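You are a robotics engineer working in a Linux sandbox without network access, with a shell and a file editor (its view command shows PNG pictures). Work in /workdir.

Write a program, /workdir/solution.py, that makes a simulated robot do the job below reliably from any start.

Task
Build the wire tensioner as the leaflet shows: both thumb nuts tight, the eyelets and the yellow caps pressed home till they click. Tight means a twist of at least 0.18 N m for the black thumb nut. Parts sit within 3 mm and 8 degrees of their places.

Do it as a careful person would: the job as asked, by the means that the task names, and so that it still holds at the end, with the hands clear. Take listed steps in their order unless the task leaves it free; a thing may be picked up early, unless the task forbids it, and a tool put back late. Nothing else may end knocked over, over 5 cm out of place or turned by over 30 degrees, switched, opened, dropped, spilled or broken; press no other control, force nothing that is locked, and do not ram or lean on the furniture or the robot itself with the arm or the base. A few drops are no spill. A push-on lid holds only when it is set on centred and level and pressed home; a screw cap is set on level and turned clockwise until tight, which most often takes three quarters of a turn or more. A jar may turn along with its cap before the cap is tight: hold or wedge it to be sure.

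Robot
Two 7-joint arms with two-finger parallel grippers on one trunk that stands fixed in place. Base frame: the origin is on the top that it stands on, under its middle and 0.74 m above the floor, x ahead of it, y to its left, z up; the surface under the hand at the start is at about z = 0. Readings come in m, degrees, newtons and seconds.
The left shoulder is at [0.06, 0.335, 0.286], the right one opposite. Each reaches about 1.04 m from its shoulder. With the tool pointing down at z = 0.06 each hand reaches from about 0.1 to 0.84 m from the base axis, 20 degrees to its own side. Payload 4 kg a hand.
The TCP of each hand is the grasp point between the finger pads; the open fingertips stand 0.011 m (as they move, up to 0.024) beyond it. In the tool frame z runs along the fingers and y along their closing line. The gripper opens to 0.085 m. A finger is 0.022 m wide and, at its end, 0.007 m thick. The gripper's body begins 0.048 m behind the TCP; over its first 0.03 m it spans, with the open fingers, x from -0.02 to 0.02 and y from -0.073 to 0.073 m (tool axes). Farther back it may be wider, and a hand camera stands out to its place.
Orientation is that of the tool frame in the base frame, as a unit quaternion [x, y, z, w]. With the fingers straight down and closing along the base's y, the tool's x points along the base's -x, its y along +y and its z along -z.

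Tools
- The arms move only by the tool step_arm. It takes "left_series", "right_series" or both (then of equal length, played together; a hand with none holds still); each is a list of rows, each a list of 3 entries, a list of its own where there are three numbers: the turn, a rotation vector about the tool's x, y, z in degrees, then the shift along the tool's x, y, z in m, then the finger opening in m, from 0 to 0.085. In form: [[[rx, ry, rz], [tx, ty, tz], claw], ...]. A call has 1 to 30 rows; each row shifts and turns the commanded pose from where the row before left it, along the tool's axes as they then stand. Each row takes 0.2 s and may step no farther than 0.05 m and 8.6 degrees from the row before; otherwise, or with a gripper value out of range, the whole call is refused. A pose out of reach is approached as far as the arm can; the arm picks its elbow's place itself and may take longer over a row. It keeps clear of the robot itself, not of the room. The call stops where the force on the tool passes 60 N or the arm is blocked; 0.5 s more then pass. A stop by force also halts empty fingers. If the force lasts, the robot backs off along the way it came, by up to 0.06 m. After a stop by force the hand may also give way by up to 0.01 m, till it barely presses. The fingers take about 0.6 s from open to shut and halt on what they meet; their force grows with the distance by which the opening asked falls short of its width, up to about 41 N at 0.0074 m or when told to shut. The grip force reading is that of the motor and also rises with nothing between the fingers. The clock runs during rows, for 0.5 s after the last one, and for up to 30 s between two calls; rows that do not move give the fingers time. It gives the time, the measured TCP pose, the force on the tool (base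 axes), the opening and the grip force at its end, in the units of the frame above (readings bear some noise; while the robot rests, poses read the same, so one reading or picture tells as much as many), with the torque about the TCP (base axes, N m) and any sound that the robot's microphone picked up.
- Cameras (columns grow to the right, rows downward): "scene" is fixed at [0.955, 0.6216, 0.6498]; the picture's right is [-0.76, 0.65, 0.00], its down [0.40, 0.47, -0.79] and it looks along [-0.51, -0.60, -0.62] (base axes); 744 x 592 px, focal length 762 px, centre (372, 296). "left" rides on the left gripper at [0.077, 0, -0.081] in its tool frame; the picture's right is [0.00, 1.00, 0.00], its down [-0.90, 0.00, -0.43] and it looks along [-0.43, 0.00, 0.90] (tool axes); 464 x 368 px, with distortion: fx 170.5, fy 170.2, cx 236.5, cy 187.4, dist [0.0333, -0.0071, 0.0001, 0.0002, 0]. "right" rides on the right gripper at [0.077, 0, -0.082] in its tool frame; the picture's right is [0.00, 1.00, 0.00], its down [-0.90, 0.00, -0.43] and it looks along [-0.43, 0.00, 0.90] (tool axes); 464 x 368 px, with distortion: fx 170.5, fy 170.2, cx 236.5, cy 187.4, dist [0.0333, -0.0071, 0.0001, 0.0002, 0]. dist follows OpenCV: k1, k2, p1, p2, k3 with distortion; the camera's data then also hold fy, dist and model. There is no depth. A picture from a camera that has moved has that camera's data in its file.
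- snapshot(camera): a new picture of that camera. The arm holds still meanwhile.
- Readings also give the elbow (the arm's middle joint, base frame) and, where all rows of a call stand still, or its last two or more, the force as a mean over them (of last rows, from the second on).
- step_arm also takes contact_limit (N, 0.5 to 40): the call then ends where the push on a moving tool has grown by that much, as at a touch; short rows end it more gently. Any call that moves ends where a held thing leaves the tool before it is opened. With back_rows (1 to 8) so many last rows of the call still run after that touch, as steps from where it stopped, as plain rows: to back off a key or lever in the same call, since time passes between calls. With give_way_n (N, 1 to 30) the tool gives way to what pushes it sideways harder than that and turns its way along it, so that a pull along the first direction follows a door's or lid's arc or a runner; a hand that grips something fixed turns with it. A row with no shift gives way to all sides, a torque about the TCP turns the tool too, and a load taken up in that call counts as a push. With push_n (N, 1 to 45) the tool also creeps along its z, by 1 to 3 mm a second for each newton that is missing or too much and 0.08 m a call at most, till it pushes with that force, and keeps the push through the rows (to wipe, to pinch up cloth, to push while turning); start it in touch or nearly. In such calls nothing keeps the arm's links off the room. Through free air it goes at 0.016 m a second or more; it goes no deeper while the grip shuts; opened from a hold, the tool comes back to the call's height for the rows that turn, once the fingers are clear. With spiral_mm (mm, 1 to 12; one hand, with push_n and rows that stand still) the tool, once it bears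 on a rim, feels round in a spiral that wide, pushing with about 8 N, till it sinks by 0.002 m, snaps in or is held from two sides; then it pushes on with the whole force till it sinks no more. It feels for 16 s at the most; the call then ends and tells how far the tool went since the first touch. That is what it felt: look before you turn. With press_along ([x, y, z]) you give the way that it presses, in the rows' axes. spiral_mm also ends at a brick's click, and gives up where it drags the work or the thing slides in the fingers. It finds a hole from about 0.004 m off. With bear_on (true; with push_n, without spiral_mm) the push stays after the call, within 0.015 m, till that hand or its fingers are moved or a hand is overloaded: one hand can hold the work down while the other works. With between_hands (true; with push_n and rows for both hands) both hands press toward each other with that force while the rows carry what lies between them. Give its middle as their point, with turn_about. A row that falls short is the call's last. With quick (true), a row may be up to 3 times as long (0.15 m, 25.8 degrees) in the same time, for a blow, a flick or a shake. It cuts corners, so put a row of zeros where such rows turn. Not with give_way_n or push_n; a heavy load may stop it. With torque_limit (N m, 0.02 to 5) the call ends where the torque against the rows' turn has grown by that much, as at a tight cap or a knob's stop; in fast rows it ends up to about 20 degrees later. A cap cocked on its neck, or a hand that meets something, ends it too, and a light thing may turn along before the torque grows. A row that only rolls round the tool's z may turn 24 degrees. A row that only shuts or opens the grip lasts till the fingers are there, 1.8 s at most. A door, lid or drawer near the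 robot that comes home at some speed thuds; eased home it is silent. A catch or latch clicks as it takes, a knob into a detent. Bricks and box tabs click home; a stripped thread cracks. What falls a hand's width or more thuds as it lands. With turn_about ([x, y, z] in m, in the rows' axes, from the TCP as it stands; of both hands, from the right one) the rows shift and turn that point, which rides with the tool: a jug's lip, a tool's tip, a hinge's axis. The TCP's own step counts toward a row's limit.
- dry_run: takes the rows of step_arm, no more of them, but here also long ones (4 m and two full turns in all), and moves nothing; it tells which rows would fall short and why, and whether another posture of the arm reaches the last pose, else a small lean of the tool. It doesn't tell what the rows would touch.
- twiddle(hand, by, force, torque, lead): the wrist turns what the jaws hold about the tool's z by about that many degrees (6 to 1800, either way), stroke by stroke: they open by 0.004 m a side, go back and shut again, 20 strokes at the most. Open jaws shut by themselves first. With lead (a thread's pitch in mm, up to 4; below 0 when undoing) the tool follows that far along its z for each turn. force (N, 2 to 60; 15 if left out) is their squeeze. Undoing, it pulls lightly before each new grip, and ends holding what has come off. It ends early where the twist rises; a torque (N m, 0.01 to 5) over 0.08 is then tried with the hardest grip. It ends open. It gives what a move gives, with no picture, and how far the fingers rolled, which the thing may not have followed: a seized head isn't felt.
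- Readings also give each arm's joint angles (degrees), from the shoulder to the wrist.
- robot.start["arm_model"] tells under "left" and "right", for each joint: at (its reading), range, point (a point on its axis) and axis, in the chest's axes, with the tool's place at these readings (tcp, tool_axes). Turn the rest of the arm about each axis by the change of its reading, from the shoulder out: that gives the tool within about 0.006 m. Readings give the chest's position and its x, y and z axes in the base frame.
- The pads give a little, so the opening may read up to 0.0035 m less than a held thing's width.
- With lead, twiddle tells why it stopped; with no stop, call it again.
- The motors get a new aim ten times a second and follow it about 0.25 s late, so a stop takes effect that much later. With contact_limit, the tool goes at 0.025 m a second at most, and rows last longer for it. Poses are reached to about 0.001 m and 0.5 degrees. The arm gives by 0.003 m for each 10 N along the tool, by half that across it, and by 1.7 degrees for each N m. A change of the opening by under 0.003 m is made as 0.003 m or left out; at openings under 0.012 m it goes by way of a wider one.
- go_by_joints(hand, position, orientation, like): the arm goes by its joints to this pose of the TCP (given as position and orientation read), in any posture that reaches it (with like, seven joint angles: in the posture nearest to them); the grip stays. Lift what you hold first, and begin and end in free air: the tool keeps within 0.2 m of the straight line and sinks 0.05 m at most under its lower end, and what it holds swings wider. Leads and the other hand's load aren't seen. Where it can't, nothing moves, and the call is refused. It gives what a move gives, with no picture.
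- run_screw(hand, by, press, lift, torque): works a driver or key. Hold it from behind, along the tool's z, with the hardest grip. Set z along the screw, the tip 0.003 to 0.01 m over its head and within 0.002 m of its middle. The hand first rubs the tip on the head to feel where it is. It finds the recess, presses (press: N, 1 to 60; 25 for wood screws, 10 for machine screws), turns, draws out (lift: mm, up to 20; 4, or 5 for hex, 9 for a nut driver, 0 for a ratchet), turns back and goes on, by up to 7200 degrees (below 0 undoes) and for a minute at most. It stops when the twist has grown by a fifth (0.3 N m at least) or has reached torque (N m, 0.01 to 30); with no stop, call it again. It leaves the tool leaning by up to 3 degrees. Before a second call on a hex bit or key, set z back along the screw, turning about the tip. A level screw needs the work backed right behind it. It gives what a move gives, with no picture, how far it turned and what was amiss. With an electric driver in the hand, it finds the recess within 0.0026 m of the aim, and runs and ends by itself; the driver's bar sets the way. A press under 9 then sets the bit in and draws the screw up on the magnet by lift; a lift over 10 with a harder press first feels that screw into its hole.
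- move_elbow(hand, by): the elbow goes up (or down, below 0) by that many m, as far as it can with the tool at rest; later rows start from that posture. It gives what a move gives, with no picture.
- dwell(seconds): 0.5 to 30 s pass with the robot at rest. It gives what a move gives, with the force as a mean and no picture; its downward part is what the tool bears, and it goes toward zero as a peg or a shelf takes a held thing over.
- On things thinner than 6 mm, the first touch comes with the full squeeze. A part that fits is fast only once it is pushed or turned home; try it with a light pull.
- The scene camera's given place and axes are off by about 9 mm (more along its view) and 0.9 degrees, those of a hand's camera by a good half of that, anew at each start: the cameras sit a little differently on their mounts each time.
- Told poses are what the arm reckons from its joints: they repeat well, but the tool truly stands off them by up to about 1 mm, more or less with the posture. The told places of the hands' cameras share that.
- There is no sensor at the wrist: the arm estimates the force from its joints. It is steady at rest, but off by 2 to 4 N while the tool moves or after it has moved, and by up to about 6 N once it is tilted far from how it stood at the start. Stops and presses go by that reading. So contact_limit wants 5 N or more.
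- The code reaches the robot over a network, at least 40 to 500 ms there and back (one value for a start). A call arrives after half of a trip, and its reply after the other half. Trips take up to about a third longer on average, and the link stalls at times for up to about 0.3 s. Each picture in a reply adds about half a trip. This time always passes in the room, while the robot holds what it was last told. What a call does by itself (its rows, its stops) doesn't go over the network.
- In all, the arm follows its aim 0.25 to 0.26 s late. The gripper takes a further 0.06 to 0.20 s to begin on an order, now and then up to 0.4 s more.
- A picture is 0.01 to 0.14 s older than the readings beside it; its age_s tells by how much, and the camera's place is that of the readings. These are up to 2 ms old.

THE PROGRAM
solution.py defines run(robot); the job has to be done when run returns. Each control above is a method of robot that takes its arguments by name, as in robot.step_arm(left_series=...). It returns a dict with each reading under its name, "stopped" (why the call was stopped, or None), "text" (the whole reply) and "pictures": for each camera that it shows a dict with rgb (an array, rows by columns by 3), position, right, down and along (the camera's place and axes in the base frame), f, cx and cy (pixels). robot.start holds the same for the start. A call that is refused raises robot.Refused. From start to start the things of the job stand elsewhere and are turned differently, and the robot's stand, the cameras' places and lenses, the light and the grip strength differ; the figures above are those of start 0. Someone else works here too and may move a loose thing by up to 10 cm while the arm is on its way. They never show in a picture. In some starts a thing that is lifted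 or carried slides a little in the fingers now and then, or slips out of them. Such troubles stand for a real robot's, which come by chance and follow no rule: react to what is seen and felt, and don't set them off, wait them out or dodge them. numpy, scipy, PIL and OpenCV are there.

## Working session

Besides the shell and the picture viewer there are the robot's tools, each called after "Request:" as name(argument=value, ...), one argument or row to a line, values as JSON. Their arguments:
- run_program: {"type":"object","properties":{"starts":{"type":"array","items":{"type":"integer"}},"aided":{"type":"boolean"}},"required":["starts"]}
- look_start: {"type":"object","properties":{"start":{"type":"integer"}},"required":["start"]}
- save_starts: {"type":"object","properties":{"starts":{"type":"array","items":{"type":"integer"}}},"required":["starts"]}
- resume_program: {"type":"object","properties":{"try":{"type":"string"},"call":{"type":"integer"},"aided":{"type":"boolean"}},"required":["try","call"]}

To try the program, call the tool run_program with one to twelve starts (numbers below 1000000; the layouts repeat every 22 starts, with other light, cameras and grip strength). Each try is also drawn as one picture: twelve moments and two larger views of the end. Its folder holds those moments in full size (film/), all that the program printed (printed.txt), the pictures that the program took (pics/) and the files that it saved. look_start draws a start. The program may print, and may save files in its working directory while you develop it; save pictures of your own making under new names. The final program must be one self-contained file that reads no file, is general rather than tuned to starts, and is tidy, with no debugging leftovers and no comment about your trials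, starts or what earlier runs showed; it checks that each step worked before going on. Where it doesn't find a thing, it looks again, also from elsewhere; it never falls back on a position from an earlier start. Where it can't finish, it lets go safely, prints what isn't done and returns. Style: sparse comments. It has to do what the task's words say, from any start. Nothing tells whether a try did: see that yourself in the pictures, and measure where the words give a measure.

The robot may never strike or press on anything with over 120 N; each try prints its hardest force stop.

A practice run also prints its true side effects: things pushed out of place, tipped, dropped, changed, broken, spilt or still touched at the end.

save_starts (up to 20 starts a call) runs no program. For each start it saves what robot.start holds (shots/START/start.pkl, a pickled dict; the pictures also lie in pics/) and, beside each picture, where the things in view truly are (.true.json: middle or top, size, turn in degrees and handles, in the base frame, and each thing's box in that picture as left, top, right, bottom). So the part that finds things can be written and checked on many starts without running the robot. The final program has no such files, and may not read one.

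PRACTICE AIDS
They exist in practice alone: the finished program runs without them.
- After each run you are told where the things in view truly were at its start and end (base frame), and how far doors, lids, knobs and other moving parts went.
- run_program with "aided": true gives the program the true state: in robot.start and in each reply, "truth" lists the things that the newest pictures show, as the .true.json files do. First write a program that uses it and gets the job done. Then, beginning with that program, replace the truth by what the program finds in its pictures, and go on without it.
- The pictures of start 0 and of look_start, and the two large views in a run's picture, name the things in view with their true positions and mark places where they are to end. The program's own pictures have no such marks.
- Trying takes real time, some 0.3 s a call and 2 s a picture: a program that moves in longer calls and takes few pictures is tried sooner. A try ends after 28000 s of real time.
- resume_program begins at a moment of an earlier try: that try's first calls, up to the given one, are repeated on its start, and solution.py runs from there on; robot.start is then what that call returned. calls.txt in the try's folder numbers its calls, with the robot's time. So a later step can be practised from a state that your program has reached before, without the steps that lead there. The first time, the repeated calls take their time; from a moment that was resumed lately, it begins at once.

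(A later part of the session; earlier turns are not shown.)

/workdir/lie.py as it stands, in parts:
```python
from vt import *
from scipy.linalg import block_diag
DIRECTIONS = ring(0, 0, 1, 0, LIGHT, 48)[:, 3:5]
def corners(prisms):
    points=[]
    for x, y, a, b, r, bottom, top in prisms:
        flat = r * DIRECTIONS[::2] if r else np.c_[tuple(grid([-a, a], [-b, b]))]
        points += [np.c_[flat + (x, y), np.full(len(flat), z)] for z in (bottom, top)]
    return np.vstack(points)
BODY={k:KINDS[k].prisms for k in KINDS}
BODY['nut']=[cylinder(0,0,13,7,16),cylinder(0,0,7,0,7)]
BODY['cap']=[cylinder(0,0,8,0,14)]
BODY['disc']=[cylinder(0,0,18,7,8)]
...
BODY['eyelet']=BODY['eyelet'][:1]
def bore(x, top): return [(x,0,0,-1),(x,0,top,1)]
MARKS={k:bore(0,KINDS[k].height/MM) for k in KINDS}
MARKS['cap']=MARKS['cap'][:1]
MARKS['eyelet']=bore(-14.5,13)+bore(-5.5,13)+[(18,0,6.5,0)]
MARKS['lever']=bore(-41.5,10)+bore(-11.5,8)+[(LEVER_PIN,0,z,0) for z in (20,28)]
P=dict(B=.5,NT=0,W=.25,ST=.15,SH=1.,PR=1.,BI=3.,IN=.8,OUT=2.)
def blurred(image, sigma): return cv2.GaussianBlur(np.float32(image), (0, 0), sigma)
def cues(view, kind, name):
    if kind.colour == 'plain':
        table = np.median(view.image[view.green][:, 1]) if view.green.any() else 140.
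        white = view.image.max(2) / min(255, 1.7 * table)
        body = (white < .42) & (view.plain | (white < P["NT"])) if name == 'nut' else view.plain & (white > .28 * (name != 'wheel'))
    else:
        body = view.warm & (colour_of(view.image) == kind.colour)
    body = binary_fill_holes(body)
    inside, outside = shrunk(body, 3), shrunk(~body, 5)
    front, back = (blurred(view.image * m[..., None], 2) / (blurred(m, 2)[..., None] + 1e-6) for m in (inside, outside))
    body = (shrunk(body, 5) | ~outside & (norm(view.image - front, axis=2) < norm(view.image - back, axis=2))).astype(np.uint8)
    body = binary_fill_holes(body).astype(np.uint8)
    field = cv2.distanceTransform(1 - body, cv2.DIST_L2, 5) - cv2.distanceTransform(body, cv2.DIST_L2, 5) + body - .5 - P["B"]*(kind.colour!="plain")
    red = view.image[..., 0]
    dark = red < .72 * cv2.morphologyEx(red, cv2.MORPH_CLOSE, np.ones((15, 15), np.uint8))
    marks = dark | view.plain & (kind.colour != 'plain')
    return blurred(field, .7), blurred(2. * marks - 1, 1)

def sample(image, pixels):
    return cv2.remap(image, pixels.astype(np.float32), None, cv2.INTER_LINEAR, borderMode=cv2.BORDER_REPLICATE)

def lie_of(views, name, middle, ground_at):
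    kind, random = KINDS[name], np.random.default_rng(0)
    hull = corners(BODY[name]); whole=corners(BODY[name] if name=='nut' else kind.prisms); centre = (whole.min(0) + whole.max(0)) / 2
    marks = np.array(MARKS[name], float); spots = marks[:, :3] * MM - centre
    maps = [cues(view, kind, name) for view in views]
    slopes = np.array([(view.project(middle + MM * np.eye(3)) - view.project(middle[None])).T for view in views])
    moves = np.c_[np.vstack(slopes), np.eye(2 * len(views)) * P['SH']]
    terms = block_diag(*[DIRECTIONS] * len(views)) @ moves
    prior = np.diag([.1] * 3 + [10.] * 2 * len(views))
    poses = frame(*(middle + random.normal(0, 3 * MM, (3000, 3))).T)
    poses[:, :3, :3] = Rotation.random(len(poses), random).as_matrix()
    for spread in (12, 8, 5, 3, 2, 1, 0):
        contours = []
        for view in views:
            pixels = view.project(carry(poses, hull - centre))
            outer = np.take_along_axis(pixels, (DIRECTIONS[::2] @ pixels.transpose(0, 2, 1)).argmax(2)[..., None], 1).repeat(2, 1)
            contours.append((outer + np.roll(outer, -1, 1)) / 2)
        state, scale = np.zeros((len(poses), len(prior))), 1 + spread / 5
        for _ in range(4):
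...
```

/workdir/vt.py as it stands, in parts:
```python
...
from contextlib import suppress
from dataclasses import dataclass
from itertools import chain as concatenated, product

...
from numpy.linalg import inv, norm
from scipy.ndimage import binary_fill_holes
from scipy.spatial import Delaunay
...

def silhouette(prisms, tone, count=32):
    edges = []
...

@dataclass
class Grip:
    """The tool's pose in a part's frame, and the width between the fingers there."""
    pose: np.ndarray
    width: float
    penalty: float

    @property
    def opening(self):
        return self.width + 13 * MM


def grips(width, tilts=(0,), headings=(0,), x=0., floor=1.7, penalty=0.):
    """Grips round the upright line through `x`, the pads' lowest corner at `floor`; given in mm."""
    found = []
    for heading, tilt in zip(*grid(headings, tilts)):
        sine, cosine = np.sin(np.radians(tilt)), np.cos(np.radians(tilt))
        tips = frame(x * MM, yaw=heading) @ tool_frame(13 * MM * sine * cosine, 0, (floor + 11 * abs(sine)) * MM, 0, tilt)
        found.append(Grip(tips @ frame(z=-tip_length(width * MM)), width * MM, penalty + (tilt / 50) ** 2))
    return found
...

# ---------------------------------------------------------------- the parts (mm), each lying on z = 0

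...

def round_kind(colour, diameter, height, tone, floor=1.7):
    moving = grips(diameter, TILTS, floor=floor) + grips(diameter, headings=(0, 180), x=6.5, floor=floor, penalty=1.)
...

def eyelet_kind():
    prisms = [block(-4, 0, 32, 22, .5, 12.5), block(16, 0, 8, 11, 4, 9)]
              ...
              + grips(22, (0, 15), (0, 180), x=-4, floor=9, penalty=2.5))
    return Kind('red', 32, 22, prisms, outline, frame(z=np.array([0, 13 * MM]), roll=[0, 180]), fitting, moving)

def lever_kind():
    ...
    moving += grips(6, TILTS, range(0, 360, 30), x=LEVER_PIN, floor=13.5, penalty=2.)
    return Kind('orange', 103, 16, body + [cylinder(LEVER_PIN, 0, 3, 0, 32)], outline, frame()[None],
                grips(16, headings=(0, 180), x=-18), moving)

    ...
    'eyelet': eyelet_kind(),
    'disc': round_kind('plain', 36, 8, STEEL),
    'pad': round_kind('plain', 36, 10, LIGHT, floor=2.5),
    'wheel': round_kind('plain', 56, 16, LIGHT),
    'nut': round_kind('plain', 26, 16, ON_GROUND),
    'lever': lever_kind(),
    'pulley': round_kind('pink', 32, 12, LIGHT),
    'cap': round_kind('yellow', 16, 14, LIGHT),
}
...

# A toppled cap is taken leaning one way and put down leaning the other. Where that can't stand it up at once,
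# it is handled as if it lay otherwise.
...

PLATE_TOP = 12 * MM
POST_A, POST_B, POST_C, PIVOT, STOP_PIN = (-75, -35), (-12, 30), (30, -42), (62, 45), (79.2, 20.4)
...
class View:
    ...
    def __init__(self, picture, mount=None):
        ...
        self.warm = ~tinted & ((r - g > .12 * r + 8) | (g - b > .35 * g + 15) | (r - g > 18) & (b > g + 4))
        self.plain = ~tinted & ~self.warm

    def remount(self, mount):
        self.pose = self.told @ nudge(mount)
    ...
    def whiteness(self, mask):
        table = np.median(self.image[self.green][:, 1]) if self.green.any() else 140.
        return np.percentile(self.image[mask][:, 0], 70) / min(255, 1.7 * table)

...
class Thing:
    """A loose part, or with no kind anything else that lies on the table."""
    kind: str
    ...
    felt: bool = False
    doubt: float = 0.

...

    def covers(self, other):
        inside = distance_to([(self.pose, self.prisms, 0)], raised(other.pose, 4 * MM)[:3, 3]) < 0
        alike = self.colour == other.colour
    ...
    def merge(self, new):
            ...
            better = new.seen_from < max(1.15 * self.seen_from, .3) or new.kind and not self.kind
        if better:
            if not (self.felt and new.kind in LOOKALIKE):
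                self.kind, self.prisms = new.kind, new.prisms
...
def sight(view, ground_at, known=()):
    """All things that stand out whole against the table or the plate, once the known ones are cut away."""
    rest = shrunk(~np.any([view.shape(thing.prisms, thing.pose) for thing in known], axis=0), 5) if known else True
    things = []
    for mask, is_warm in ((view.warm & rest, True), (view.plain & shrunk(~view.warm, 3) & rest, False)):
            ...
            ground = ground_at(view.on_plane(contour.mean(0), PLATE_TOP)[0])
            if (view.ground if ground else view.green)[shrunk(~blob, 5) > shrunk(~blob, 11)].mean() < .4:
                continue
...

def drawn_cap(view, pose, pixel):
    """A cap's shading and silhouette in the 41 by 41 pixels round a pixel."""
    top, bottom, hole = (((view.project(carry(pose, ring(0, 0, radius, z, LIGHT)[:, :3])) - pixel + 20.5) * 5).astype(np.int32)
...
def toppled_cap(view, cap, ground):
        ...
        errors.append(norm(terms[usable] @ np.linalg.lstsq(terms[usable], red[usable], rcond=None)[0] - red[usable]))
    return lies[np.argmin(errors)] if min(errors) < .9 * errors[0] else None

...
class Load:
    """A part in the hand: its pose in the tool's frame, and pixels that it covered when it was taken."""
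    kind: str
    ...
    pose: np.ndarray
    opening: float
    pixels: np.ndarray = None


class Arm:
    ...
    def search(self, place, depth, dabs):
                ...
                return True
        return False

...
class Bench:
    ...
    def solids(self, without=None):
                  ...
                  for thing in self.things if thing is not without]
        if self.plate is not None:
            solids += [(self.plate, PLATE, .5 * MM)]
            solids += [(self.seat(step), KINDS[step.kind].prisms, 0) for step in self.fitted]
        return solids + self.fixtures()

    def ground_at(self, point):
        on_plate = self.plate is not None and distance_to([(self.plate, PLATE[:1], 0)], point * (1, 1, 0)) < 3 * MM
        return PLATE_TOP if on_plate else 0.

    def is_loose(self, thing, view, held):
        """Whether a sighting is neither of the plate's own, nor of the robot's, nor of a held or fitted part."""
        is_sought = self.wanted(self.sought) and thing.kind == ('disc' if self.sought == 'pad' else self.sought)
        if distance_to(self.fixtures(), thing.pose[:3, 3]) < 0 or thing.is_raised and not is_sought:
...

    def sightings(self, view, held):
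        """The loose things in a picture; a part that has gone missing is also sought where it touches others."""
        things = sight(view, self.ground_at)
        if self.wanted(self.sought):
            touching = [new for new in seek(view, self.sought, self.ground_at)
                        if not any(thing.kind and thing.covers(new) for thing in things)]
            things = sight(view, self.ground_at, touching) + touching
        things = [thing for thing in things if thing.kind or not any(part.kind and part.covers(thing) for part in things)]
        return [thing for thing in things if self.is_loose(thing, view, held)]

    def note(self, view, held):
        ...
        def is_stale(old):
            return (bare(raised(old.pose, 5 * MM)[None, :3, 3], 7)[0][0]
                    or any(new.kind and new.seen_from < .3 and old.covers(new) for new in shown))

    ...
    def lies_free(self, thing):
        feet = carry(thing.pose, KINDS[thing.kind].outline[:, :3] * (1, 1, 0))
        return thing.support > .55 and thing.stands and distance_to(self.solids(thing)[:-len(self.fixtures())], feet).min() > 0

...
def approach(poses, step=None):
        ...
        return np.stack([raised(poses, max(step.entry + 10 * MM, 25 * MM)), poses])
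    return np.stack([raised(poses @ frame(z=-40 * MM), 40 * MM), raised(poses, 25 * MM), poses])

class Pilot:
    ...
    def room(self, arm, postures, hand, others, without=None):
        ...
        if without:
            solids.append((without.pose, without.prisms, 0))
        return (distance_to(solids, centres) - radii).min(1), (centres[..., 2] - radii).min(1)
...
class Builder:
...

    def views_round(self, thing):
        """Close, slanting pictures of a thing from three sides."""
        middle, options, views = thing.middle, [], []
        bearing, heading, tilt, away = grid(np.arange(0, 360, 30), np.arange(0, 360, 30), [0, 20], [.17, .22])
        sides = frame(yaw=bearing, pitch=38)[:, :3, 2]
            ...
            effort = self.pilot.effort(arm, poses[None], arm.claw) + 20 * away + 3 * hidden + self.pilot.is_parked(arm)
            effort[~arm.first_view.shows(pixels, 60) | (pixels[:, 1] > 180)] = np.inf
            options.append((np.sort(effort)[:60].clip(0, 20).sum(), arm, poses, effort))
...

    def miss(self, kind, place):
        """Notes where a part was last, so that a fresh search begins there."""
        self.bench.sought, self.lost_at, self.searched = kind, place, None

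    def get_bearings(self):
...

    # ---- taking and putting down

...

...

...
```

```bash
cd /workdir; rm -rf src_ctx9; cp -r src src_ctx9; cat > e9.py <<'E'
from ed import *
# ---- geometry
sub(G,"from dataclasses import dataclass\n","from dataclasses import dataclass, field\n")
sub(G,"from scipy.ndimage import","from scipy.linalg import block_diag\nfrom scipy.ndimage import")
sub(G,'''def silhouette(prisms''','''def corners(prisms):
    points = []
    for x, y, half_length, half_width, radius, bottom, top in prisms:
        flat = ring(0, 0, radius / MM, 0, LIGHT, 24)[:, :2] if radius else np.c_[tuple(grid([-1, 1], [-1, 1]))] * (half_length, half_width)
        points += [np.c_[flat + (x, y), np.full(len(flat), z)] for z in (bottom, top)]
    return np.vstack(points)


def silhouette(prisms''')
sub(G,'''    """The tool's pose in a part's frame, and the width between the fingers there."""
    pose: np.ndarray
    width: float
    penalty: float
''','''    """The tool's pose in a part's frame, the width between the fingers there, and how the part is put down."""
    pose: np.ndarray
    width: float
    penalty: float
    rest: np.ndarray = field(default_factory=frame)
''')
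sub(G,'''# ---------------------------------------------------------------- the parts (mm)''','''def righting_grips(kind, pose):
    """Grips on a part that lies askew. Turning the hand about their closing line stands it up, or nearly;
    one that stands on its head is first laid on its side."""
    leans = [0, -10, 10, -20, 20] + [-90, 90] * int(pose[2, 2] < -.3)
    tilt, depth, side, lean = grid(range(-180, 180, 10), (-2, 0, 2, 4, 7), range(-12, 13, 3), leans)
    tips, hull = tool_frame(0, 0, 0, 0, tilt) @ frame(side * MM, 0, depth * MM), corners(kind.prisms)
    spin = np.degrees(np.arctan2(pose[2, 1], pose[2, 0])) * kind.is_round
    found = {}
    for (x, bottom, top, heading, width), back in product(kind.pinches, (0, 180)):
        pinch = frame(x * MM, 0, (bottom + top) / 2 * MM, heading + spin + back)
        held = carry(inv(tips), np.linspace(-.5, .5, 15)[:, None] * (0, 0, top - bottom))
        held = ((abs(held[..., 0] - side[:, None]) < 11) & (held[..., 2] < depth[:, None])).mean(1)
        rests = frame(yaw=yaw_of(pinch), pitch=lean) @ frame(yaw=-yaw_of(pinch))
        rests = raised(rests, -carry(rests, hull)[..., 2].min(1))
        taken, put = pose @ pinch @ tips, rests @ pinch @ tips
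        spare = taken[:, 2, 3] - 11 * MM * abs(taken[:, 2, 0]) - carry(pose, hull)[:, 2].min()
        hover = np.maximum(1.7 * MM - put[:, 2, 3] + 11 * MM * abs(put[:, 2, 0]), 0)
        able = ((held * (top - bottom) > 4.5) & (spare > 1.5 * MM) & (hover < 5 * MM) & (taken[:, 2, 2] < -.55)
                & (put[:, 2, 2] < -.55) & (put[:, 2, 0] > -.55))
        penalty = (3 * (1 - held) + np.minimum(lean / 15, 2.5 * np.sign(lean) * lean / 90 + 1.3) ** 2 + hover / MM / 2
                   + 1.5 * put[:, 2, 0] ** 2 + 6 * taken[:, 2, 1] ** 2)
        for i in sorted(np.flatnonzero(able), key=lambda i: -penalty[i]):
            tool = pinch @ tips[i] @ frame(z=-tip_length(width * MM))
            found[x, heading + back, tilt[i], depth[i]] = Grip(tool, width * MM, penalty[i], raised(rests[i], hover[i]))
    return list(found.values())


# ---------------------------------------------------------------- the parts (mm)''')
cut(G,"@dataclass\nclass Kind","    @property\n    def height",'''@dataclass
class Kind:
    """`turns` leave the part looking the same; it is fitted in a `fitting` grip and may be moved in a `moving` one.
    To tell how it lies: the `body` that shows its colour, and dark or steel `marks` (x, z, the side they face).
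    `pinches` (x, bottom, top, heading, width) are upright lines across which it can be held however it lies."""
    colour: str
    length: float
    width: float
    prisms: list
    outline: np.ndarray
    turns: np.ndarray
    fitting: list
    moving: list
    body: list
    marks: list
    pinches: list
    reversible: bool

''')
cut(G,"def round_kind(","def eyelet_kind",'''def bore(x, top):
    return [(x, 0, -1), (x, top, 1)]


def round_kind(colour, diameter, height, tone, floor=1.7, hub=0):
    prisms = [cylinder(0, 0, diameter / 2, hub, height)] + [cylinder(0, 0, 7, 0, hub)] * bool(hub)
    moving = grips(diameter, TILTS, floor=floor) + grips(diameter, headings=(0, 180), x=6.5, floor=floor, penalty=1.)
    return Kind(colour, diameter, diameter, prisms, ring(0, 0, diameter / 2, height, tone), frame(yaw=np.arange(0, 360, 15)),
                grips(diameter, floor=floor), moving, prisms, bore(0, height), [(0, hub, height, 0, diameter)], not hub)


''')
sub(G,'''frame(z=np.array([0, 13 * MM]), roll=[0, 180]), fitting, moving)''','''frame(z=np.array([0, 13 * MM]), roll=[0, 180]), fitting, moving,
                prisms[:1], bore(-14.5, 13) + bore(-5.5, 13) + [(18, 6.5, 0)], [(-4, 0, 13, 0, 22), (0, 3, 10, 90, 40)], True)''')
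sub(G,'''    return Kind('orange', 103, 16, body + [cylinder(LEVER_PIN, 0, 3, 0, 32)], outline, frame()[None],
                grips(16, headings=(0, 180), x=-18), moving)''','''    marks = bore(-41.5, 10) + bore(-11.5, 8) + [(LEVER_PIN, z, 0) for z in (20, 28)]
    pinches = [(x, 0, 8, 0, 16) for x in (-17, 0, 20)] + [(LEVER_PIN, 19, 32, 90, 6)]
    return Kind('orange', 103, 16, body + [cylinder(LEVER_PIN, 0, 3, 0, 32)], outline, frame()[None],
                grips(16, headings=(0, 180), x=-18), moving, body, marks, pinches, False)''')
sub(G,"round_kind('plain', 26, 16, ON_GROUND),","round_kind('plain', 26, 16, ON_GROUND, hub=7),")
sub(G,"'disc': round_kind('plain', 36, 8, STEEL),","'disc': replace(round_kind('plain', 36, 8, STEEL), body=[cylinder(0, 0, 18, 7, 8)]),")
sub(G,"'cap': round_kind('yellow', 16, 14, LIGHT),","'cap': replace(round_kind('yellow', 16, 14, LIGHT), marks=[(0, 0, -1)], reversible=False),")
sub(G,"import dataclass, field","import dataclass, field, replace")
cut(G,"# A toppled cap is taken","PLATE_TOP = 12","")

# ---- vision
cut(V,"\ndef drawn_cap(","    return lies[np.argmin(errors)]",'''def blurred(image, sigma):
    return cv2.GaussianBlur(np.float32(image), (0, 0), sigma)


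def sample(image, pixels):
    return cv2.remap(image, np.float32(pixels), None, cv2.INTER_LINEAR, borderMode=cv2.BORDER_REPLICATE)


def cues(view, name):
    """For each pixel: how far it is outside the areas of a part's colour, and whether it looks like a mark."""
    colour, red = KINDS[name].colour, view.image[..., 0]
    if colour == 'plain':
        white = view.image.max(2) / view.white
        body = view.plain & (white < .42 if name == 'nut' else white > .28 * (name != 'wheel'))
    else:
        body = view.warm & (colour_of(view.image) == colour)
    body = binary_fill_holes(body)
    inside, outside = shrunk(body, 3), shrunk(~body, 5)
    own, other = (norm(view.image - blurred(view.image * mask[..., None], 2) / (blurred(mask, 2)[..., None] + 1e-6), axis=2)
                  for mask in (inside, outside))
    body = binary_fill_holes(shrunk(body, 5) | ~outside & (own < other)).astype(np.uint8)
    away = cv2.distanceTransform(1 - body, cv2.DIST_L2, 5) - cv2.distanceTransform(body, cv2.DIST_L2, 5) + body
    marked = (red < .72 * cv2.morphologyEx(red, cv2.MORPH_CLOSE, np.ones((15, 15)))) | view.plain & (colour != 'plain')
    return blurred(away - (.5 if colour == 'plain' else 1), .7), blurred(2. * marked - 1, 1)


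def contours(view, points, directions):
    """Twice as many pixels as directions on the convex contour of each set of points."""
    pixels = view.project(points)
    outer = np.take_along_axis(pixels, (directions @ pixels.swapaxes(1, 2)).argmax(2)[..., None], 1).repeat(2, 1)
    return (outer + np.roll(outer, -1, 1)) / 2


def lie_of(views, name, place, clearance):
    """How a part lies near a place, any way up: of many poses tried and refined, the one that best matches its contour
    and marks, with a liking for level ones. Also gives the share of the contour that was found."""
    kind, random = KINDS[name], np.random.default_rng(0)
    whole = corners(kind.prisms)
    centre = (whole.min(0) + whole.max(0)) / 2
    x, z, faces = np.transpose(kind.marks)
    whole, body, marks = whole - centre, corners(kind.body) - centre, np.c_[x, 0 * x, z] * MM - centre
    maps, directions = [cues(view, name) for view in views], ring(0, 0, 1, 0, LIGHT, 48)[:, 3:5]
    # The unknowns of a pose: its shift in mm, and a slight one of each picture.
    moves = np.vstack([(view.project(place + MM * np.eye(3)) - view.project(place[None])).T for view in views])
    moves = np.c_[moves, np.eye(len(moves))]
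    terms, stiffness = block_diag(*[directions] * len(views)) @ moves, np.diag([.1] * 3 + [10] * len(moves))
    poses = frame(*(place + random.normal(0, (4 + kind.length / 10) * MM, (4000, 3))).T)
    poses[:, :3, :3] = Rotation.random(len(poses), random).as_matrix()
    poses = raised(poses, -clearance(carry(poses, whole)).min(1) / 2)
    for spread in (12, 8, 5, 3, 2, 1, 0):
        outlines = [contours(view, carry(poses, body), directions[::2]) for view in views]
        state, scale = np.zeros((len(poses), len(stiffness), 1)), 1 + spread / 5
        for _ in range(4):
            shifts = (moves @ state).reshape(len(poses), -1, 1, 2).swapaxes(0, 1)
            errors = np.hstack([sample(away, outline + shift) for (away, _), outline, shift in zip(maps, outlines, shifts)])
            weights = 1 / (1 + (errors / scale / np.where(errors > 0, 2, .8)) ** 2)
            pull = terms.T * weights[:, None]
            state -= np.linalg.solve(pull @ terms + stiffness, pull @ errors[..., None] + stiffness @ state)
        costs = ((errors ** 2 * weights).sum(1) + 10 * (state[:, 3:] ** 2).sum((1, 2))) / len(terms) / scale ** 2
        for view, (_, marked), shift in zip(views, maps, shifts):
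            facing = (poses[:, :3, 2] @ (view.eye - place) / norm(view.eye - place))[:, None] * faces
            seen = np.where(faces, np.clip(3 * facing - .9, 0, 1), .5) * sample(marked, view.project(carry(poses, marks)) + shift)
            costs -= .35 * seen.sum(1) / len(views) / np.sqrt(len(marks))
        poses[:, :3, 3] += state[:, :3, 0] * MM
        up = abs(poses[:, 2, :3])
        level = np.maximum(up[:, 2], norm(up[:, :2], axis=1) if kind.is_round else up[:, :2].max(1))
        costs += .15 * np.minimum(np.arccos(level.clip(0, 1)) / .26, 1) / scale
        costs += .1 * np.maximum(-clearance(carry(poses, whole)).min(1) / MM - 2, 0)
        order = np.argsort(costs)[:40]
        best, support = poses[order[0]], (abs(errors[order[0]]) < 1).mean()
        poses = poses[order].repeat(12, 0) @ frame(0, 0, 0, *random.normal(0, spread, (3, 480)) * (np.arange(480) % 12 > 0))
    return best @ frame(roll=180 * (kind.reversible and best[2, 2] < 0)) @ frame(*-centre), support
@@@''')
s=open(V).read(); s=s[:s.index('@@@')]; open(V,'w').write(s)
sub(V,'''        table = np.median(self.image[self.green][:, 1]) if self.green.any() else 140.
        return np.percentile(self.image[mask][:, 0], 70) / min(255, 1.7 * table)''','''        return np.percentile(self.image[mask][:, 0], 70) / self.white''')
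sub(V,'''        self.plain = ~tinted & ~self.warm
''','''        self.plain = ~tinted & ~self.warm
        self.white = min(255, 1.7 * np.median(g[self.green])) if self.green.any() else 238.
''')
sub(V,'''    """A loose part, or with no kind anything else that lies on the table."""''','''    """A loose part, or with no kind anything else that lies on the table. Till it is `checked`, it may lie any way up."""''')
cut(V,"    doubt: float = 0.","    @property\n    def middle",'''    checked: bool = False
    askew: bool = False
    doubt: int = 0

''')
sub(V,'''        if better:
            if not (self.felt''','''        if better and not self.askew:
            self.checked &= bool(self.kind)
            if not (self.felt''')
sub(V,'''    """All things that stand out whole against the table or the plate, once the known ones are cut away."""
    rest = shrunk(~np.any([view.shape(thing.prisms, thing.pose) for thing in known], axis=0), 5) if known else True
''','''    """All things that stand out whole against the table or the plate, once the known solids are cut away."""
    rest = shrunk(~np.any([view.shape(prisms, pose) for pose, prisms, _ in known], axis=0), 5) if known else True
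''')
sub(V,'''[shrunk(~blob, 5) > shrunk(~blob, 11)].mean() < .4:''','''[shrunk(~blob, 5) > shrunk(~blob, 11)].mean() < (.3 if known else .4):''')
sub(V,'''    @property
    def is_raised(self):''','''    @property
    def solid(self):
        return self.pose, self.prisms, 0

    @property
    def is_raised(self):''')
sub(V,"distance_to([(self.pose, self.prisms, 0)], raised","distance_to([self.solid], raised")

# ---- bench
sub(B,'''        if self.plate is not None:
            solids += [(self.plate, PLATE, .5 * MM)]
            solids += [(self.seat(step), KINDS[step.kind].prisms, 0) for step in self.fitted]
        return solids + self.fixtures()
''','''        if self.plate is not None:
            solids += [(self.plate, PLATE, .5 * MM)] + self.built()
        return solids + self.fixtures()

    def built(self):
        return [(self.seat(step), KINDS[step.kind].prisms, 0) for step in self.fitted]

    def above_ground(self, points):
        return np.minimum(points[..., 2], distance_to([(self.plate, [block(0, 0, 300, 150, -50, 12)], 0)], points))
''')
cut(B,"        is_sought = self.wanted","            return False",'''        expected = (self.sought and thing.colour == KINDS[self.sought].colour
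                    or thing.kind and any(old.kind and old.covers(thing) for old in self.things))
        if distance_to(self.fixtures(), thing.pose[:3, 3]) < 0 or thing.is_raised and not expected:
''')
cut(B,"    def sightings(","        things = [thing for thing in things if thing.kind or",'''    def sightings(self, view, held):
        """The loose things in a picture; a part that has gone missing is also sought where it touches others."""
        known = [thing for thing in self.things if thing.askew or self.sought and thing.kind and thing.checked]
        cut = [thing.solid for thing in known] + ([(self.plate, PLATE[1:] + LABELS, 0)] + self.built() if self.sought else [])
        things = sight(view, self.ground_at, cut)
        if self.sought:
            touching = [new for new in seek(view, self.sought, self.ground_at)
                        if not any(thing.kind and thing.covers(new) for thing in things + known)]
            things = sight(view, self.ground_at, cut + [thing.solid for thing in touching]) + touching
''')
sub(B,'''bare(raised(old.pose, 5 * MM)[None, :3, 3], 7)[0][0]
                    or any(''','''bare(old.middle[None], 7)[0][0]
                    or not old.askew and any(''')
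sub(B,"thing.support > .55 and thing.stands and distance_to","thing.support > .55 and not thing.askew and distance_to")

# ---- job
sub(J,'''    return np.stack([raised(poses @ frame(z=-40 * MM), 40 * MM), raised(poses, 25 * MM), poses])''','''    near = poses @ frame(25 * MM * poses[..., 2, 0], 0, 25 * MM * poses[..., 2, 2])
    return np.stack([raised(poses @ frame(z=-40 * MM), 40 * MM), near, poses])''')
sub(J,"solids.append((without.pose, without.prisms, 0))","solids.append(without.solid)")
sub(J,'''    def views_round(self, thing):''','''    def views_round(self, thing, size):''')
sub(J,"[0, 20], [.17, .22])","[0, 20], np.add([.16, .21], .6 * size))")
sub(J,"~arm.first_view.shows(pixels, 60) |","~arm.first_view.shows(pixels, 70) |")
sub(J,'''    def miss(self, kind, place):
        """Notes where a part was last, so that a fresh search begins there."""
        self.bench.sought, self.lost_at, self.searched = kind, place, None
''','''    def miss(self, place):
        """Notes where a part was last, so that a fresh search begins there."""
        self.lost_at, self.searched = place, None

    def examine(self, thing, name):
        """Finds out from close by whether a thing is a part of this kind, and how it lies."""
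        bench, kind = self.bench, KINDS[name]
        views = self.views_round(thing, kind.length * MM) if thing.doubt < 4 else []
        pose, support = lie_of(views, name, thing.middle, bench.above_ground) if views else (None, 0)
        thing.askew = False
        if support > (.42 if kind.colour == 'plain' else .2):
            ground = bench.ground_at(pose[:3, 3])
            thing.askew = bool(thing.doubt or pose[2, 2] < .98 or abs(pose[2, 3] - ground) > 3.5 * MM)
            thing.pose = pose if thing.askew else frame(*pose[:2, 3], ground, yaw_of(pose))
            thing.kind, thing.colour, thing.prisms, thing.seen_from, thing.support = name, kind.colour, kind.prisms, .1, 1.
            bench.things = [other for other in bench.things if other is not thing and (
                other.checked or distance_to([thing.solid], other.middle) > 12 * MM)] + [thing]
        elif views or thing.doubt:
            thing.kind = None
        thing.checked = True

    def take_stock(self, name, enough):
        """Examines what may be parts of this kind till there are enough; returns how many there are."""
        def count():
            return sum(thing.checked for thing in self.bench.of_kind(name))

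        kind, origin = KINDS[name], self.bench.plate if self.lost_at is None else self.lost_at
        for _ in range(4):
            suspects = [thing for thing in self.bench.things if not thing.checked and thing.kind in (None, name)
                        and thing.colour == kind.colour and thing.prisms[0][2:4].max() < (.7 * kind.length + 12) * MM]
            if suspects and count() < enough:
                self.examine(min(suspects, key=lambda thing: gap(thing.pose, origin) + (not thing.kind)), name)
        return count()

    def search(self, name, known):
        bench = self.bench
        self.searched = bench.sought = name
        bench.unseen[:] = 1
        focus, spread = (bench.plate, .45) if self.lost_at is None else (self.lost_at, .1)
        self.survey(lambda _: self.take_stock(name, known + 1) > known, focus[:3, 3] * (1, 1, 0), spread)
        bench.sought = None
        bench.things = [thing for thing in bench.things if thing.kind and thing.checked or not thing.is_raised]
''')
sub(J,'''        bench.footholds += [thing.pose[:2, 3] for thing in bench.things if thing.kind] + [bench.plate[:2, 3]]
''','''        bench.footholds += [thing.pose[:2, 3] for thing in bench.things if thing.kind] + [bench.plate[:2, 3]]
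        for thing in bench.things:
            thing.checked = bool(thing.kind)
''')
cut(J,"        for thing, arm, direct in product(bench.of_kind","    def take(self, pick)",'''        for thing in bench.of_kind(step.kind):
            ways = [(False, kind.moving, kind.turns)] + [(True, kind.fitting, kind.turns)] * int(bench.lies_free(thing))
            if thing.askew:
                flips = frame(z=np.array([0, kind.prisms[0][5:].sum()]), roll=[0, 180])[:1 + kind.reversible]
                ways = [(False, righting_grips(kind, thing.pose @ flip), flip[None]) for flip in flips]
            for (direct, choices, turns), arm in product(ways, self.arms):
                if not choices or not thing.checked:
                    continue
                efforts = self.pilot.grip_efforts(arm, thing.pose @ turns, choices, target=thing)
                efforts += (onward[arm] if direct else np.array([detour + grip.penalty for grip in choices]))[:, None]
                i, j = np.unravel_index(efforts.argmin(), efforts.shape)
                effort = efforts[i, j] + .4 * self.pilot.is_parked(arm) + thing.doubt - 6 * (thing.is_raised or thing.askew)
                if np.isfinite(effort):
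                    yield Pick(arm, thing, choices[i], turns[j], direct, effort)

    def choose_pick(self, step):
        bench = self.bench
        known = self.take_stock(step.kind, bench.wanted(step.kind))
        if known < (1 if self.searched == step.kind else bench.wanted(step.kind)):
            self.search(step.kind, known)
        for bench.slack in SLACKS:
            picks = list(self.picks(step))
            if picks:
                return min(picks, key=lambda pick: pick.effort)
        parts = bench.of_kind(step.kind)
        bench.things = [thing for thing in bench.things if thing not in parts and (
            thing.kind and bench.wanted(thing.kind) or parts and min(gap(thing.pose, part.pose) for part in parts) > .12)]
        self.plate_moved = True
        raise Retry(f'found no {step.kind} that can be taken and fitted')

    def aim_at(self, pick):
        """Goes near the part and sees exactly where it is; returns the stops on the way down to it."""
        arm, thing, bench = pick.arm, pick.thing, self.bench
        name, kind, planned = thing.kind, KINDS[thing.kind], pick.pose
        arm.claw = pick.grip.opening
        self.pilot.travel(arm, approach(planned)[0])
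        view = self.look(arm)
        if thing not in bench.things or thing.kind != name:
            self.miss(thing.pose)
            raise Retry(f'the {name} is not where it was')
        if not thing.askew:
            pose, support = fit([view], kind.outline, thing.pose, (1.5, 1.5) if thing in self.shown else (6, 3, 1.5),
                                (0, 1) if kind.is_round else (0, 1, 5))
            if thing not in self.shown and support < .55:
                thing.distrust()
                raise Retry(f'the {name} does not look as it should')
            thing.pose = pose
        stops = approach(pick.pose)
        if (norm(turn(planned, pick.pose)) > 15 or pick.direct and not bench.lies_free(thing)
                or np.isinf(self.pilot.effort(arm, stops[:, None], pick.grip.opening, thing)[0])):
            self.pilot.shunned.append((arm.side, planned))
            raise Retry(f'the {name} needs another grip')
        return stops

''')
cut(J,"        name, kind, planned = thing.kind, KINDS[thing.kind], pick.pose\n        arm.claw = grip.opening","        self.pilot.travel(arm, *stops[1:])",'''        name, kind, stops = thing.kind, KINDS[thing.kind], self.aim_at(pick)
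''')
sub(J,'''            self.pilot.shunned.append((arm.side, stops[2]))
            raise Retry(f'something''','''            thing.checked = not thing.askew
            self.pilot.shunned.append((arm.side, stops[2]))
            raise Retry(f'something''')
sub(J,"            thing.doubt += 1\n","            thing.distrust()\n")
sub(V,'''    def covers(self, other):''','''    def distrust(self):
        self.checked, self.doubt = False, self.doubt + 1

    def covers(self, other):''')
sub(J,"        arm.load = Load(name, grip, in_hand, arm.opening)\n","        arm.load = Load(name, grip, in_hand, arm.opening, sure=not thing.askew or (thing.pose @ pick.turn)[2, 2] > .95)\n")
sub(A,'''    """A part in the hand: its pose in the tool's frame, and pixels that it covered when it was taken."""''','''    """A part in the hand: its pose in the tool's frame, whether it is `sure` to stand when it is put down,
    and pixels that it covered when it was taken."""''')
sub(A,"    opening: float\n    pixels","    opening: float\n    sure: bool\n    pixels")
sub(J,"pilot.grip_efforts(arm, poses, [load.grip])[0]","pilot.grip_efforts(arm, poses @ load.grip.rest, [load.grip])[0]")
sub(J,"stops = approach(best @ inv(load.pose))","stops = approach(best @ load.grip.rest @ inv(load.pose))")
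sub(J,".3, 1., 1., felt=True))",".3, 1., 1., felt=True, checked=load.sure))")
sub(J,"self.miss(step.kind, self.bench.seat(step))","self.miss(self.bench.seat(step))")
sub(J,"self.miss(step.kind, arm.pose)","self.miss(arm.pose)")
sub(J,'''            if arm.load:
                self.set_aside(arm, step)

    def put_on(self, step):
        for _ in range(3):''','''            if arm.load:
                arm.load.sure = False
                self.set_aside(arm, step)

    def put_on(self, step):
        for _ in range(5):''')
sub(J,"builder.attempt(left[0]), 16)","builder.attempt(left[0]), 24)")
E
python e9.py && ./build.sh dev && grep -n "stands\|toppled\|TUMBLES\|\.sought" vt.py fake.py devlog.py | cut -c1-170; wc -l fake.py; cat fake.py
```

```text
vt.py:187:    """Grips on a part that lies askew. Turning the hand about their closing line stands it up, or nearly;
vt.py:188:    one that stands on its head is first laid on its side."""
vt.py:1032:        """Takes the usual posture where the arm stands twisted."""
vt.py:1065:        self.plate = self.leaflet = self.sought = None
vt.py:1110:        expected = (self.sought and thing.colour == KINDS[self.sought].colour
vt.py:1121:        known = [thing for thing in self.things if thing.askew or self.sought and thing.kind and thing.checked]
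vt.py:1122:        cut = [thing.solid for thing in known] + ([(self.plate, PLATE[1:] + LABELS, 0)] + self.built() if self.sought else [])
vt.py:1124:        if self.sought:
vt.py:1125:            touching = [new for new in seek(view, self.sought, self.ground_at)
vt.py:1544:        self.searched = bench.sought = name
vt.py:1548:        bench.sought = None
vt.py:1711:        """Lowers the held part onto its post or into its slot, dabbing round for the hole where it stands on top."""
194 fake.py
"""A rough local stand-in for the robot, to shake out the logic."""
import pickle,sys,time,json,importlib
import numpy as np, cv2
from numpy.linalg import inv,norm
from scipy.spatial.transform import Rotation
import vt
from vt import frame,carry,raised,nudge,block,cylinder,MM,KINDS,STEPS,Chain,View,distance_to,gap,turn
from tr import truth
COL={'eyelet':(215,35,35),'disc':(165,168,170),'pad':(245,245,240),'wheel':(190,190,190),'nut':(48,48,50),'lever':(240,130,40),'pulley':(245,160,190),'cap':(245,210,40)}
class Obj:
    def __init__(s,kind,pose): s.kind,s.pose,s.step,s.home,s.turned=kind,pose,None,False,0
    def parts(s):
        K=KINDS[s.kind]; out=[(p,COL[s.kind]) for p in K.prisms]
        if s.kind=='eyelet': out+=[(cylinder(-10,0,7,0,13),(240,240,240))]
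        if s.kind=='lever': out+=[(cylinder(-41.5,0,3.5,9,10.05),(60,35,15)),(cylinder(-11.5,0,3.2,7,8.05),(60,35,15))]; out[3]=(out[3][0],(150,150,150))
        if K.is_round and s.kind!='cap': out+=[(cylinder(0,0,3.5,1,K.height*1e3+.05),(60,60,60))]
        return out
def cast(o,d,p):
    x,y,a,b,r,z0,z1=p; o=o-(x,y,0)
    with np.errstate(all='ignore'):
        t0,t1=(z0-o[2])/d[...,2],(z1-o[2])/d[...,2]; lo,hi=np.minimum(t0,t1),np.maximum(t0,t1); top=lo.copy()
        if r:
            A=d[...,0]**2+d[...,1]**2; B=o[0]*d[...,0]+o[1]*d[...,1]; D=np.sqrt(B*B-A*(o[0]**2+o[1]**2-r*r))
            lo=np.maximum(lo,(-B-D)/A); hi=np.minimum(hi,(-B+D)/A)
        else:
            for k,h in((0,a),(1,b)):
                t0,t1=(-h-o[k])/d[...,k],(h-o[k])/d[...,k]; lo=np.maximum(lo,np.minimum(t0,t1)); hi=np.minimum(hi,np.maximum(t0,t1))
        return np.where((lo<hi)&(lo>0),lo,np.inf),lo==top
class Fake:
    class Refused(Exception): pass
    def __init__(s,n,trouble=0,seed=0):
        s.rng=np.random.default_rng(n+1000*seed); s.trouble=trouble; s.start=st=pickle.load(open(f'shots/{n}/start.pkl','rb')); s.t=0; s.calls=0; s.pics=0; s.bad=[]; s.text=[]
        T=truth(n); s.objs=[]; s.off={p:s.rng.normal(0,.0007,2) for p in STEPS}
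        s.leaflet=vt.find_leaflet([View(p) for p in st['pictures'].values()])
        for t in T:
            k=t['name'].split()[-1].replace('arm','lever'); P=frame(*t['centre'][:2],0,t['yaw'])
            if k=='plate': s.plate=P
            elif k!='leaflet': s.objs.append(Obj(k,P))
        for k in KINDS:
            while sum(o.kind==k for o in s.objs)<sum(p.kind==k for p in STEPS): s.objs.append(Obj(k,s.freeplace(s.plate[:3,3],.3)))
        s.ch={h:Chain(st['arm_model'][h],frame(*st['chest position'])) for h in('left','right')}
        s.q={h:np.radians(st[h+'_joint angles']) for h in s.ch}; s.cmd={h:s.tool(h) for h in s.ch}; s.open={h:.085 for h in s.ch}; s.held={h:None for h in s.ch}; s.f={h:0. for h in s.ch}
        s.cam={h:inv(s.tool(h))@View(st['pictures'][h]).told for h in s.ch}; s.err={h:np.r_[s.rng.normal(0,.002,3),s.rng.normal(0,.004,3)] for h in s.ch}; s.rays={}
    def freeplace(s,c,r,skip=None):
        b=vt.Bench(); b.leaflet=s.leaflet
        while True:
            p=c*(1,1,0)+np.r_[s.rng.uniform(-r,r,2),0]
            if distance_to([(o.pose,KINDS[o.kind].prisms,0) for o in s.objs if o is not skip]+[(s.plate,vt.PLATE,0)]+b.fixtures(),p)>.055 and p[0]>.05: return frame(*p,s.rng.uniform(0,360))
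            r*=1.01
    def tool(s,h): return s.ch[h].forward(s.q[h][None])[0][0]
    def reply(s,stopped=None,**k):
        s.calls+=1; r=dict(stopped=stopped,text='\n'.join(s.text),time=s.t,pictures={}); s.text=[]
        for h in s.ch:
            T=s.tool(h); r.update({h+'_position':T[:3,3].round(4).tolist(),h+'_orientation':Rotation.from_matrix(T[:3,:3]).as_quat().round(3).tolist(),h+'_joint angles':np.degrees(s.q[h]).round(1).tolist(),h+'_ft_force':[0,0,s.f[h]],h+'_opening':s.open[h],h+'_grasp_force':0})
        r.update(k); return r
    def scenery(s):
        L=s.leaflet; face=L@frame(pitch=-55)
        out=[(s.plate,p,(25,60,150) if i==0 else (150,150,150)) for i,p in enumerate(vt.PLATE)]+[(s.plate,p+(0,0,0,0,0,-1e-4,5e-5),(235,235,235)) for p in vt.LABELS]
        out+=[(face,block(161.5,0,323,420,-2,0),(235,235,230))]+[(face,block(x,y,30,60,-1,.1),(90,130,210)) for x in(45,135,225) for y in(-155,-52,52,155)]
        b=vt.Bench(); b.leaflet=L
        out+=[(P,p,(170,170,170)) for P,ps,_ in vt.ROBOT+b.fixtures()[-1:] for p in ps]
        out+=[(o.pose,p,c) for o in s.objs for p,c in o.parts()]
        for h in s.ch:
            T=s.tool(h); w=s.open[h]*500; e=vt.tip_length(s.open[h])*1e3
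            out+=[(T,block(0,y*(w+3.5),22,7,e-38,e),(40,40,40)) for y in(-1,1)]+[(T,block(0,y*(w+12),24,14,-80,e-8),(40,40,40)) for y in(-1,1)]+[(T,block(0,0,40,130,-130,-48),(40,40,40)),(T,cylinder(0,0,46,-330,-130),(220,220,220))]
            out+=[(P,ps[0]*(1,1,1,1,.8,1,1),(220,220,220)) for P,ps,_ in s.ch[h].solids(s.q[h])[1:]]
        return out
    def snapshot(s,camera):
        s.pics+=1; s.t+=.4; p=dict(s.start['pictures'][camera]); v=View(p); H,W=v.image.shape[:2]; S=2 if camera!='scene' else 1
        if camera!='scene':
            told=s.tool(camera)@s.cam[camera]; p.update(position=told[:3,3],right=told[:3,0],down=told[:3,1],along=told[:3,2]); v.pose=told@nudge(s.err[camera])
        if camera not in s.rays:
            u,w=np.meshgrid((np.arange(W*S)+.5)/S-.5,(np.arange(H*S)+.5)/S-.5); K=np.array([[v.focal[0],0,v.centre[0]],[0,v.focal[1],v.centre[1]],[0,0,1]])
            f=cv2.undistortPoints(np.stack([u,w],-1).reshape(-1,1,2),K,v.lens).reshape(H*S,W*S,2); s.rays[camera]=np.dstack([f,np.ones((H*S,W*S))]).astype(np.float32)
        R=s.rays[camera]; dz=R@v.pose[2,:3].astype(np.float32)
        depth=np.where(dz<-1e-3,-v.pose[2,3]/np.minimum(dz,-1e-3),1e3).astype(np.float32); im=np.empty((H*S,W*S,3),np.float32); im[:]=(60,145,100)
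        for P,pr,c in s.scenery():
            x,y,a,b,r,z0,z1=pr; n=2 if max(a,b,z1-z0)<.04 else 7
            pts=carry(P,np.c_[tuple(vt.grid(np.linspace(x-a-r,x+a+r,n),np.linspace(y-b-r,y+b+r,n),np.linspace(z0,z1,n)))]); px=v.project(pts); ok=px[:,0]>-9e3
            if not ok.any(): continue
            lo,hi=((px.min(0)-4)*S).astype(int).clip(0),((px.max(0)+4)*S).astype(int).clip(0)
            if not ok.all():
                if not v.shows(px,-60).any(): continue
                lo,hi=(0,0),(W*S,H*S)
            sl=np.s_[lo[1]:hi[1],lo[0]:hi[0]]; M=(inv(P)@v.pose).astype(np.float32)
            if not depth[sl].size: continue
            t,top=cast(M[:3,3].astype(float),R[sl]@M[:3,:3].T,pr); hit=t<depth[sl]; depth[sl][hit]=t[hit]; im[sl][hit]=np.where(top[hit,None],1,.8)*c
        im=cv2.GaussianBlur(cv2.resize(im,(W,H),interpolation=cv2.INTER_AREA),(0,0),.5)+s.rng.normal(0,2,(H,W,3)); p['rgb']=im.clip(0,255).astype(np.uint8); s.last=p['rgb']
        return s.reply(pictures={camera:p})
    def seat(s,st): return s.plate@(vt.LEVER_SEAT@st.seat if st.on_lever else st.seat)
    def support(s,o,P):
        """lowest allowed shift down for the held part, and the step it is on"""
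        if o.step: return (P[2,3]-s.seat(o.step)[2,3]-(0 if o.home else o.step.rest)),o.step,0
        for st in STEPS:
            S=s.seat(st)
            if o.kind=='eyelet' and S[:3,2]@P[:3,2]<0: S=S@KINDS['eyelet'].turns[1]
            if st.kind==o.kind and not any(b.step is st for b in s.objs) and norm(S[:2,3]-P[:2,3])<.01 and abs(S[2,2]-abs(P[2,2]))<.1:
                e=norm(S[:2,3]-P[:2,3]+s.off[st]); h=P[2,3]-S[2,3]
                return (h-(st.entry-.00125 if o.kind=='pad' else st.rest),st,e) if e<.0012 or o.pose[2,3]-S[2,3]<st.entry-.0011 else (h-st.entry,None,e)
        return P[2,3]-(.013 if P[2,2]<-.9 else 0),None,0
    def track(s,h,q,a,b):
        for T in vt.line(a,b,.02):
            for _ in range(3):
                C,pts,ax=s.ch[h].forward(q[None]); e=np.r_[T[:3,3]-C[0,:3,3],Rotation.from_matrix(T[:3,:3]@C[0,:3,:3].T).as_rotvec()]; J=np.c_[np.cross(ax[0],C[0,:3,3]-pts[0]),ax[0]]
                q=np.clip(q+(J@np.linalg.solve(J.T@J+1e-5*np.eye(6),e)).clip(-.3,.3),*s.ch[h].limits)
        return q
    def row(s,T,r): return T@nudge(np.r_[r[1],np.radians(r[0])])
    def dry_run(s,**k):
        (h,rows),=[(n[:-7],v) for n,v in k.items()]; assert len(rows)<=30; q,T=s.q[h],s.cmd[h]
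        for r in rows:
            N=s.row(T,r); q=s.track(h,q,T,N); T=N
            if gap(s.ch[h].forward(q[None])[0][0],T)>.003: return dict(text='would fall short')
        return dict(text='every row is in reach')
    def check(s,h):
        b=vt.Bench(); b.leaflet=s.leaflet; o='left' if h=='right' else 'right'; c,r=s.ch[h].spheres(s.q[h][None],vt.hand_spheres(s.open[h])); T=s.tool(h)
        groups={'fix':b.fixtures(),'arm':s.ch[o].solids(s.q[o]),'plate':[(s.plate,vt.PLATE,0)],'thing':[(x.pose,KINDS[x.kind].prisms,0) for x in s.objs if not(s.held[h] and s.held[h][0] is x) and gap(x.pose,T)<.2 and not (x.step and s.open[h]<.002)]}
        for n,g in groups.items():
            d=(distance_to([(P,p,0) for P,p,_ in g],c)-r).min()
            if d<-.002: s.bad.append((round(s.t),h,n,round(float(d)*1e3)))
    def claw(s,h,w):
        T=s.tool(h)
        if s.held[h]:
            o=s.held[h][0]
            if w>s.open[h]:
                s.held[h]=None; s.open[h]=w; d,st,e=s.support(o,o.pose)
                if st and d<.003: o.step=st; o.pose=raised(s.seat(st),0 if o.home or not st.rest else st.rest)
                else:
                    if d>.003 or e: s.bad.append((round(s.t),'dropped',o.kind,round(d*1e3)))
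                    o.pose=frame(*o.pose[:2,3],0,vt.yaw_of(o.pose))
            return
        if w<s.open[h]-.002:
            e=vt.tip_length(.02); x,z,y=np.meshgrid(np.linspace(-.011,.011,9),np.linspace(e-.03,e,21),np.linspace(-s.open[h]/2,s.open[h]/2,171),indexing='ij'); pts=np.stack([x,y,z],-1)
            for o in s.objs:
                if gap(o.pose,T)<.09 and (not o.step or o.kind=='nut' and gap(o.pose,T)<.04):
                    ins=distance_to([(inv(T)@o.pose,KINDS[o.kind].prisms,0)],pts)<0
                    if ins.any():
                        a,b=y[ins].min(),y[ins].max(); G=inv(T)@o.pose; G[1,3]-=(a+b)/2; s.held[h]=[o,G]; s.open[h]=.025 if o.kind=='pad' else b-a; o.pose=T@G; return
        s.open[h]=w
    def step_arm(s,contact_limit=None,push_n=None,spiral_mm=None,press_along=None,**k):
        (h,rows),=[(n[:-7],v) for n,v in k.items()]; stopped=None
        if not 1<=len(rows)<=30 or any(norm(r[0])>8.6 or norm(r[1])>.05 or not 0<=r[2]<=.085 for r in rows): raise Exception('bad rows '+str(rows))
        if s.trouble and len(rows)>6 and not s.held[h] and not contact_limit and s.rng.random()<.03*s.trouble:
            o=s.rng.choice([o for o in s.objs if not o.step]+[None])
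            if o: o.pose=s.freeplace(o.pose[:3,3],.08,o); print('   * moved',o.kind)
        if spiral_mm:
            s.t+=10; d,st,e=s.support(s.held[h][0],s.held[h][0].pose); print('   * spiral',round(e*1e3,1))
            if e<.004: N=s.cmd[h].copy(); N[:3,3]+=s.miss*(1,1,0)-(0,0,.002); rows=[[[0,0,0],(inv(s.cmd[h])@N)[:3,3],rows[0][2]]]
        for r in rows:
            s.t+=.2; s.claw(h,r[2]); N=s.cmd[h]=s.row(s.cmd[h],r); s.f[h]=0.; o=s.held[h] and s.held[h][0]; d=1
            if o: d,st,e=s.support(o,N@s.held[h][1])
            elif s.open[h]<.002:
                for x in s.objs:
                    tip=carry(N,np.array([[0,0,.0237]]))[0]; top=x.pose[2,3]+(.02 if x.kind=='eyelet' else .014)
                    if x.step and x.kind in('cap','eyelet') and norm(tip[:2]-x.pose[:2,3])<.012: o,st,d=x,x.step,tip[2]-top
            if d<0:
                s.f[h]=-d/.0003
                if st and o.kind in('cap','eyelet') and not o.home and s.f[h]>25 and not contact_limit and (not s.held[h] or s.rng.random()>.2*s.trouble):
                    o.home,o.step=True,st; s.text.append('heard: snap'); d+=st.rest; o.pose=s.seat(st); s.f[h]=-d/.0003
                N=raised(N,-d)
                if contact_limit or s.f[h]>60: stopped='touch'; s.cmd[h]=N; s.f[h]=0.
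            s.q[h]=s.track(h,s.q[h],s.tool(h),N); T=s.tool(h)
            if gap(T,N)>.003: s.text.append('out of reach'); s.cmd[h]=T; s.bad.append((round(s.t),h,'short')); break
            if s.held[h]:
                o=s.held[h][0]; o.pose=T@s.held[h][1]
                if s.trouble and len(rows)>6 and not contact_limit:
                    x=s.rng.random()
                    if x<.004*s.trouble: s.held[h][1]=frame(.002,0,.001)@s.held[h][1]; print('   * slid',o.kind)
                    elif x<.008*s.trouble: o.pose=s.freeplace(o.pose[:3,3],.05,o); s.held[h]=None; s.open[h]=0.; stopped='the held thing left the tool'; print('   * dropped',o.kind)
            s.check(h)
            if stopped: break
        s.t+=.7; return s.reply(stopped)
    def move_elbow(s,hand,by):
        s.t+=2; ch=s.ch[hand]; T=s.tool(hand); q=s.q[hand]
        while abs(q[2])>.4:
            n=ch.settle((q-np.eye(7)[2]*.05*np.sign(q[2]))[None],T)[0]
            if not (abs(n)<ch.limits[1]).all() or abs(n[2])>abs(q[2])-1e-3: break
            q=n
        s.q[hand]=q; return s.reply()
    def go_by_joints(s,hand,position,orientation,like):
        s.t+=8; s.q[hand]=np.radians(like); s.cmd[hand]=s.tool(hand); print('   * go_by_joints'); return s.reply()
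    def twiddle(s,hand,by,lead,torque=1):
        s.held[hand]=None
        T=s.tool(hand); o=min((o for o in s.objs if o.kind=='nut'),key=lambda o:gap(o.pose,T)); n=min(by,2160-o.turned); o.turned+=n; s.t+=12+n/15
        if norm(o.pose[:2,3]-T[:2,3])>.002: s.bad.append('twiddle off')
        o.pose=raised(o.pose,-n/360e3); o.home=o.turned>=2160; s.cmd[hand]=raised(T,-n/360e3); s.q[hand]=s.track(hand,s.q[hand],T,s.cmd[hand]); s.open[hand]=.0385
        return s.reply('the twist at the wrist rose to the torque asked for' if n<by else None,**{'fingers rolled':n})
if __name__=='__main__':
    import os
    trouble=float(os.environ.get('TROUBLE',0))
    if os.environ.get('LOG'): exec(open('devlog.py').read().replace("open('log.txt','w',buffering=1)","sys.stdout"),vt.__dict__)
    for n in map(int,sys.argv[1:]):
        t0=time.time(); F=Fake(n,trouble); print('== start',n,flush=True)
        vt.run(F)
        print('   RESULT',n,'ok' if all(o.step and (o.home or not o.step.rest) for o in F.objs) else 'FAILED','t',round(F.t),'calls',F.calls,'pics',F.pics,'cpu',round(time.time()-t0),[min((b for b in F.bad if b[1:3]==k),key=lambda b:b[-1]) for k in {b[1:3] for b in F.bad}],flush=True)
```

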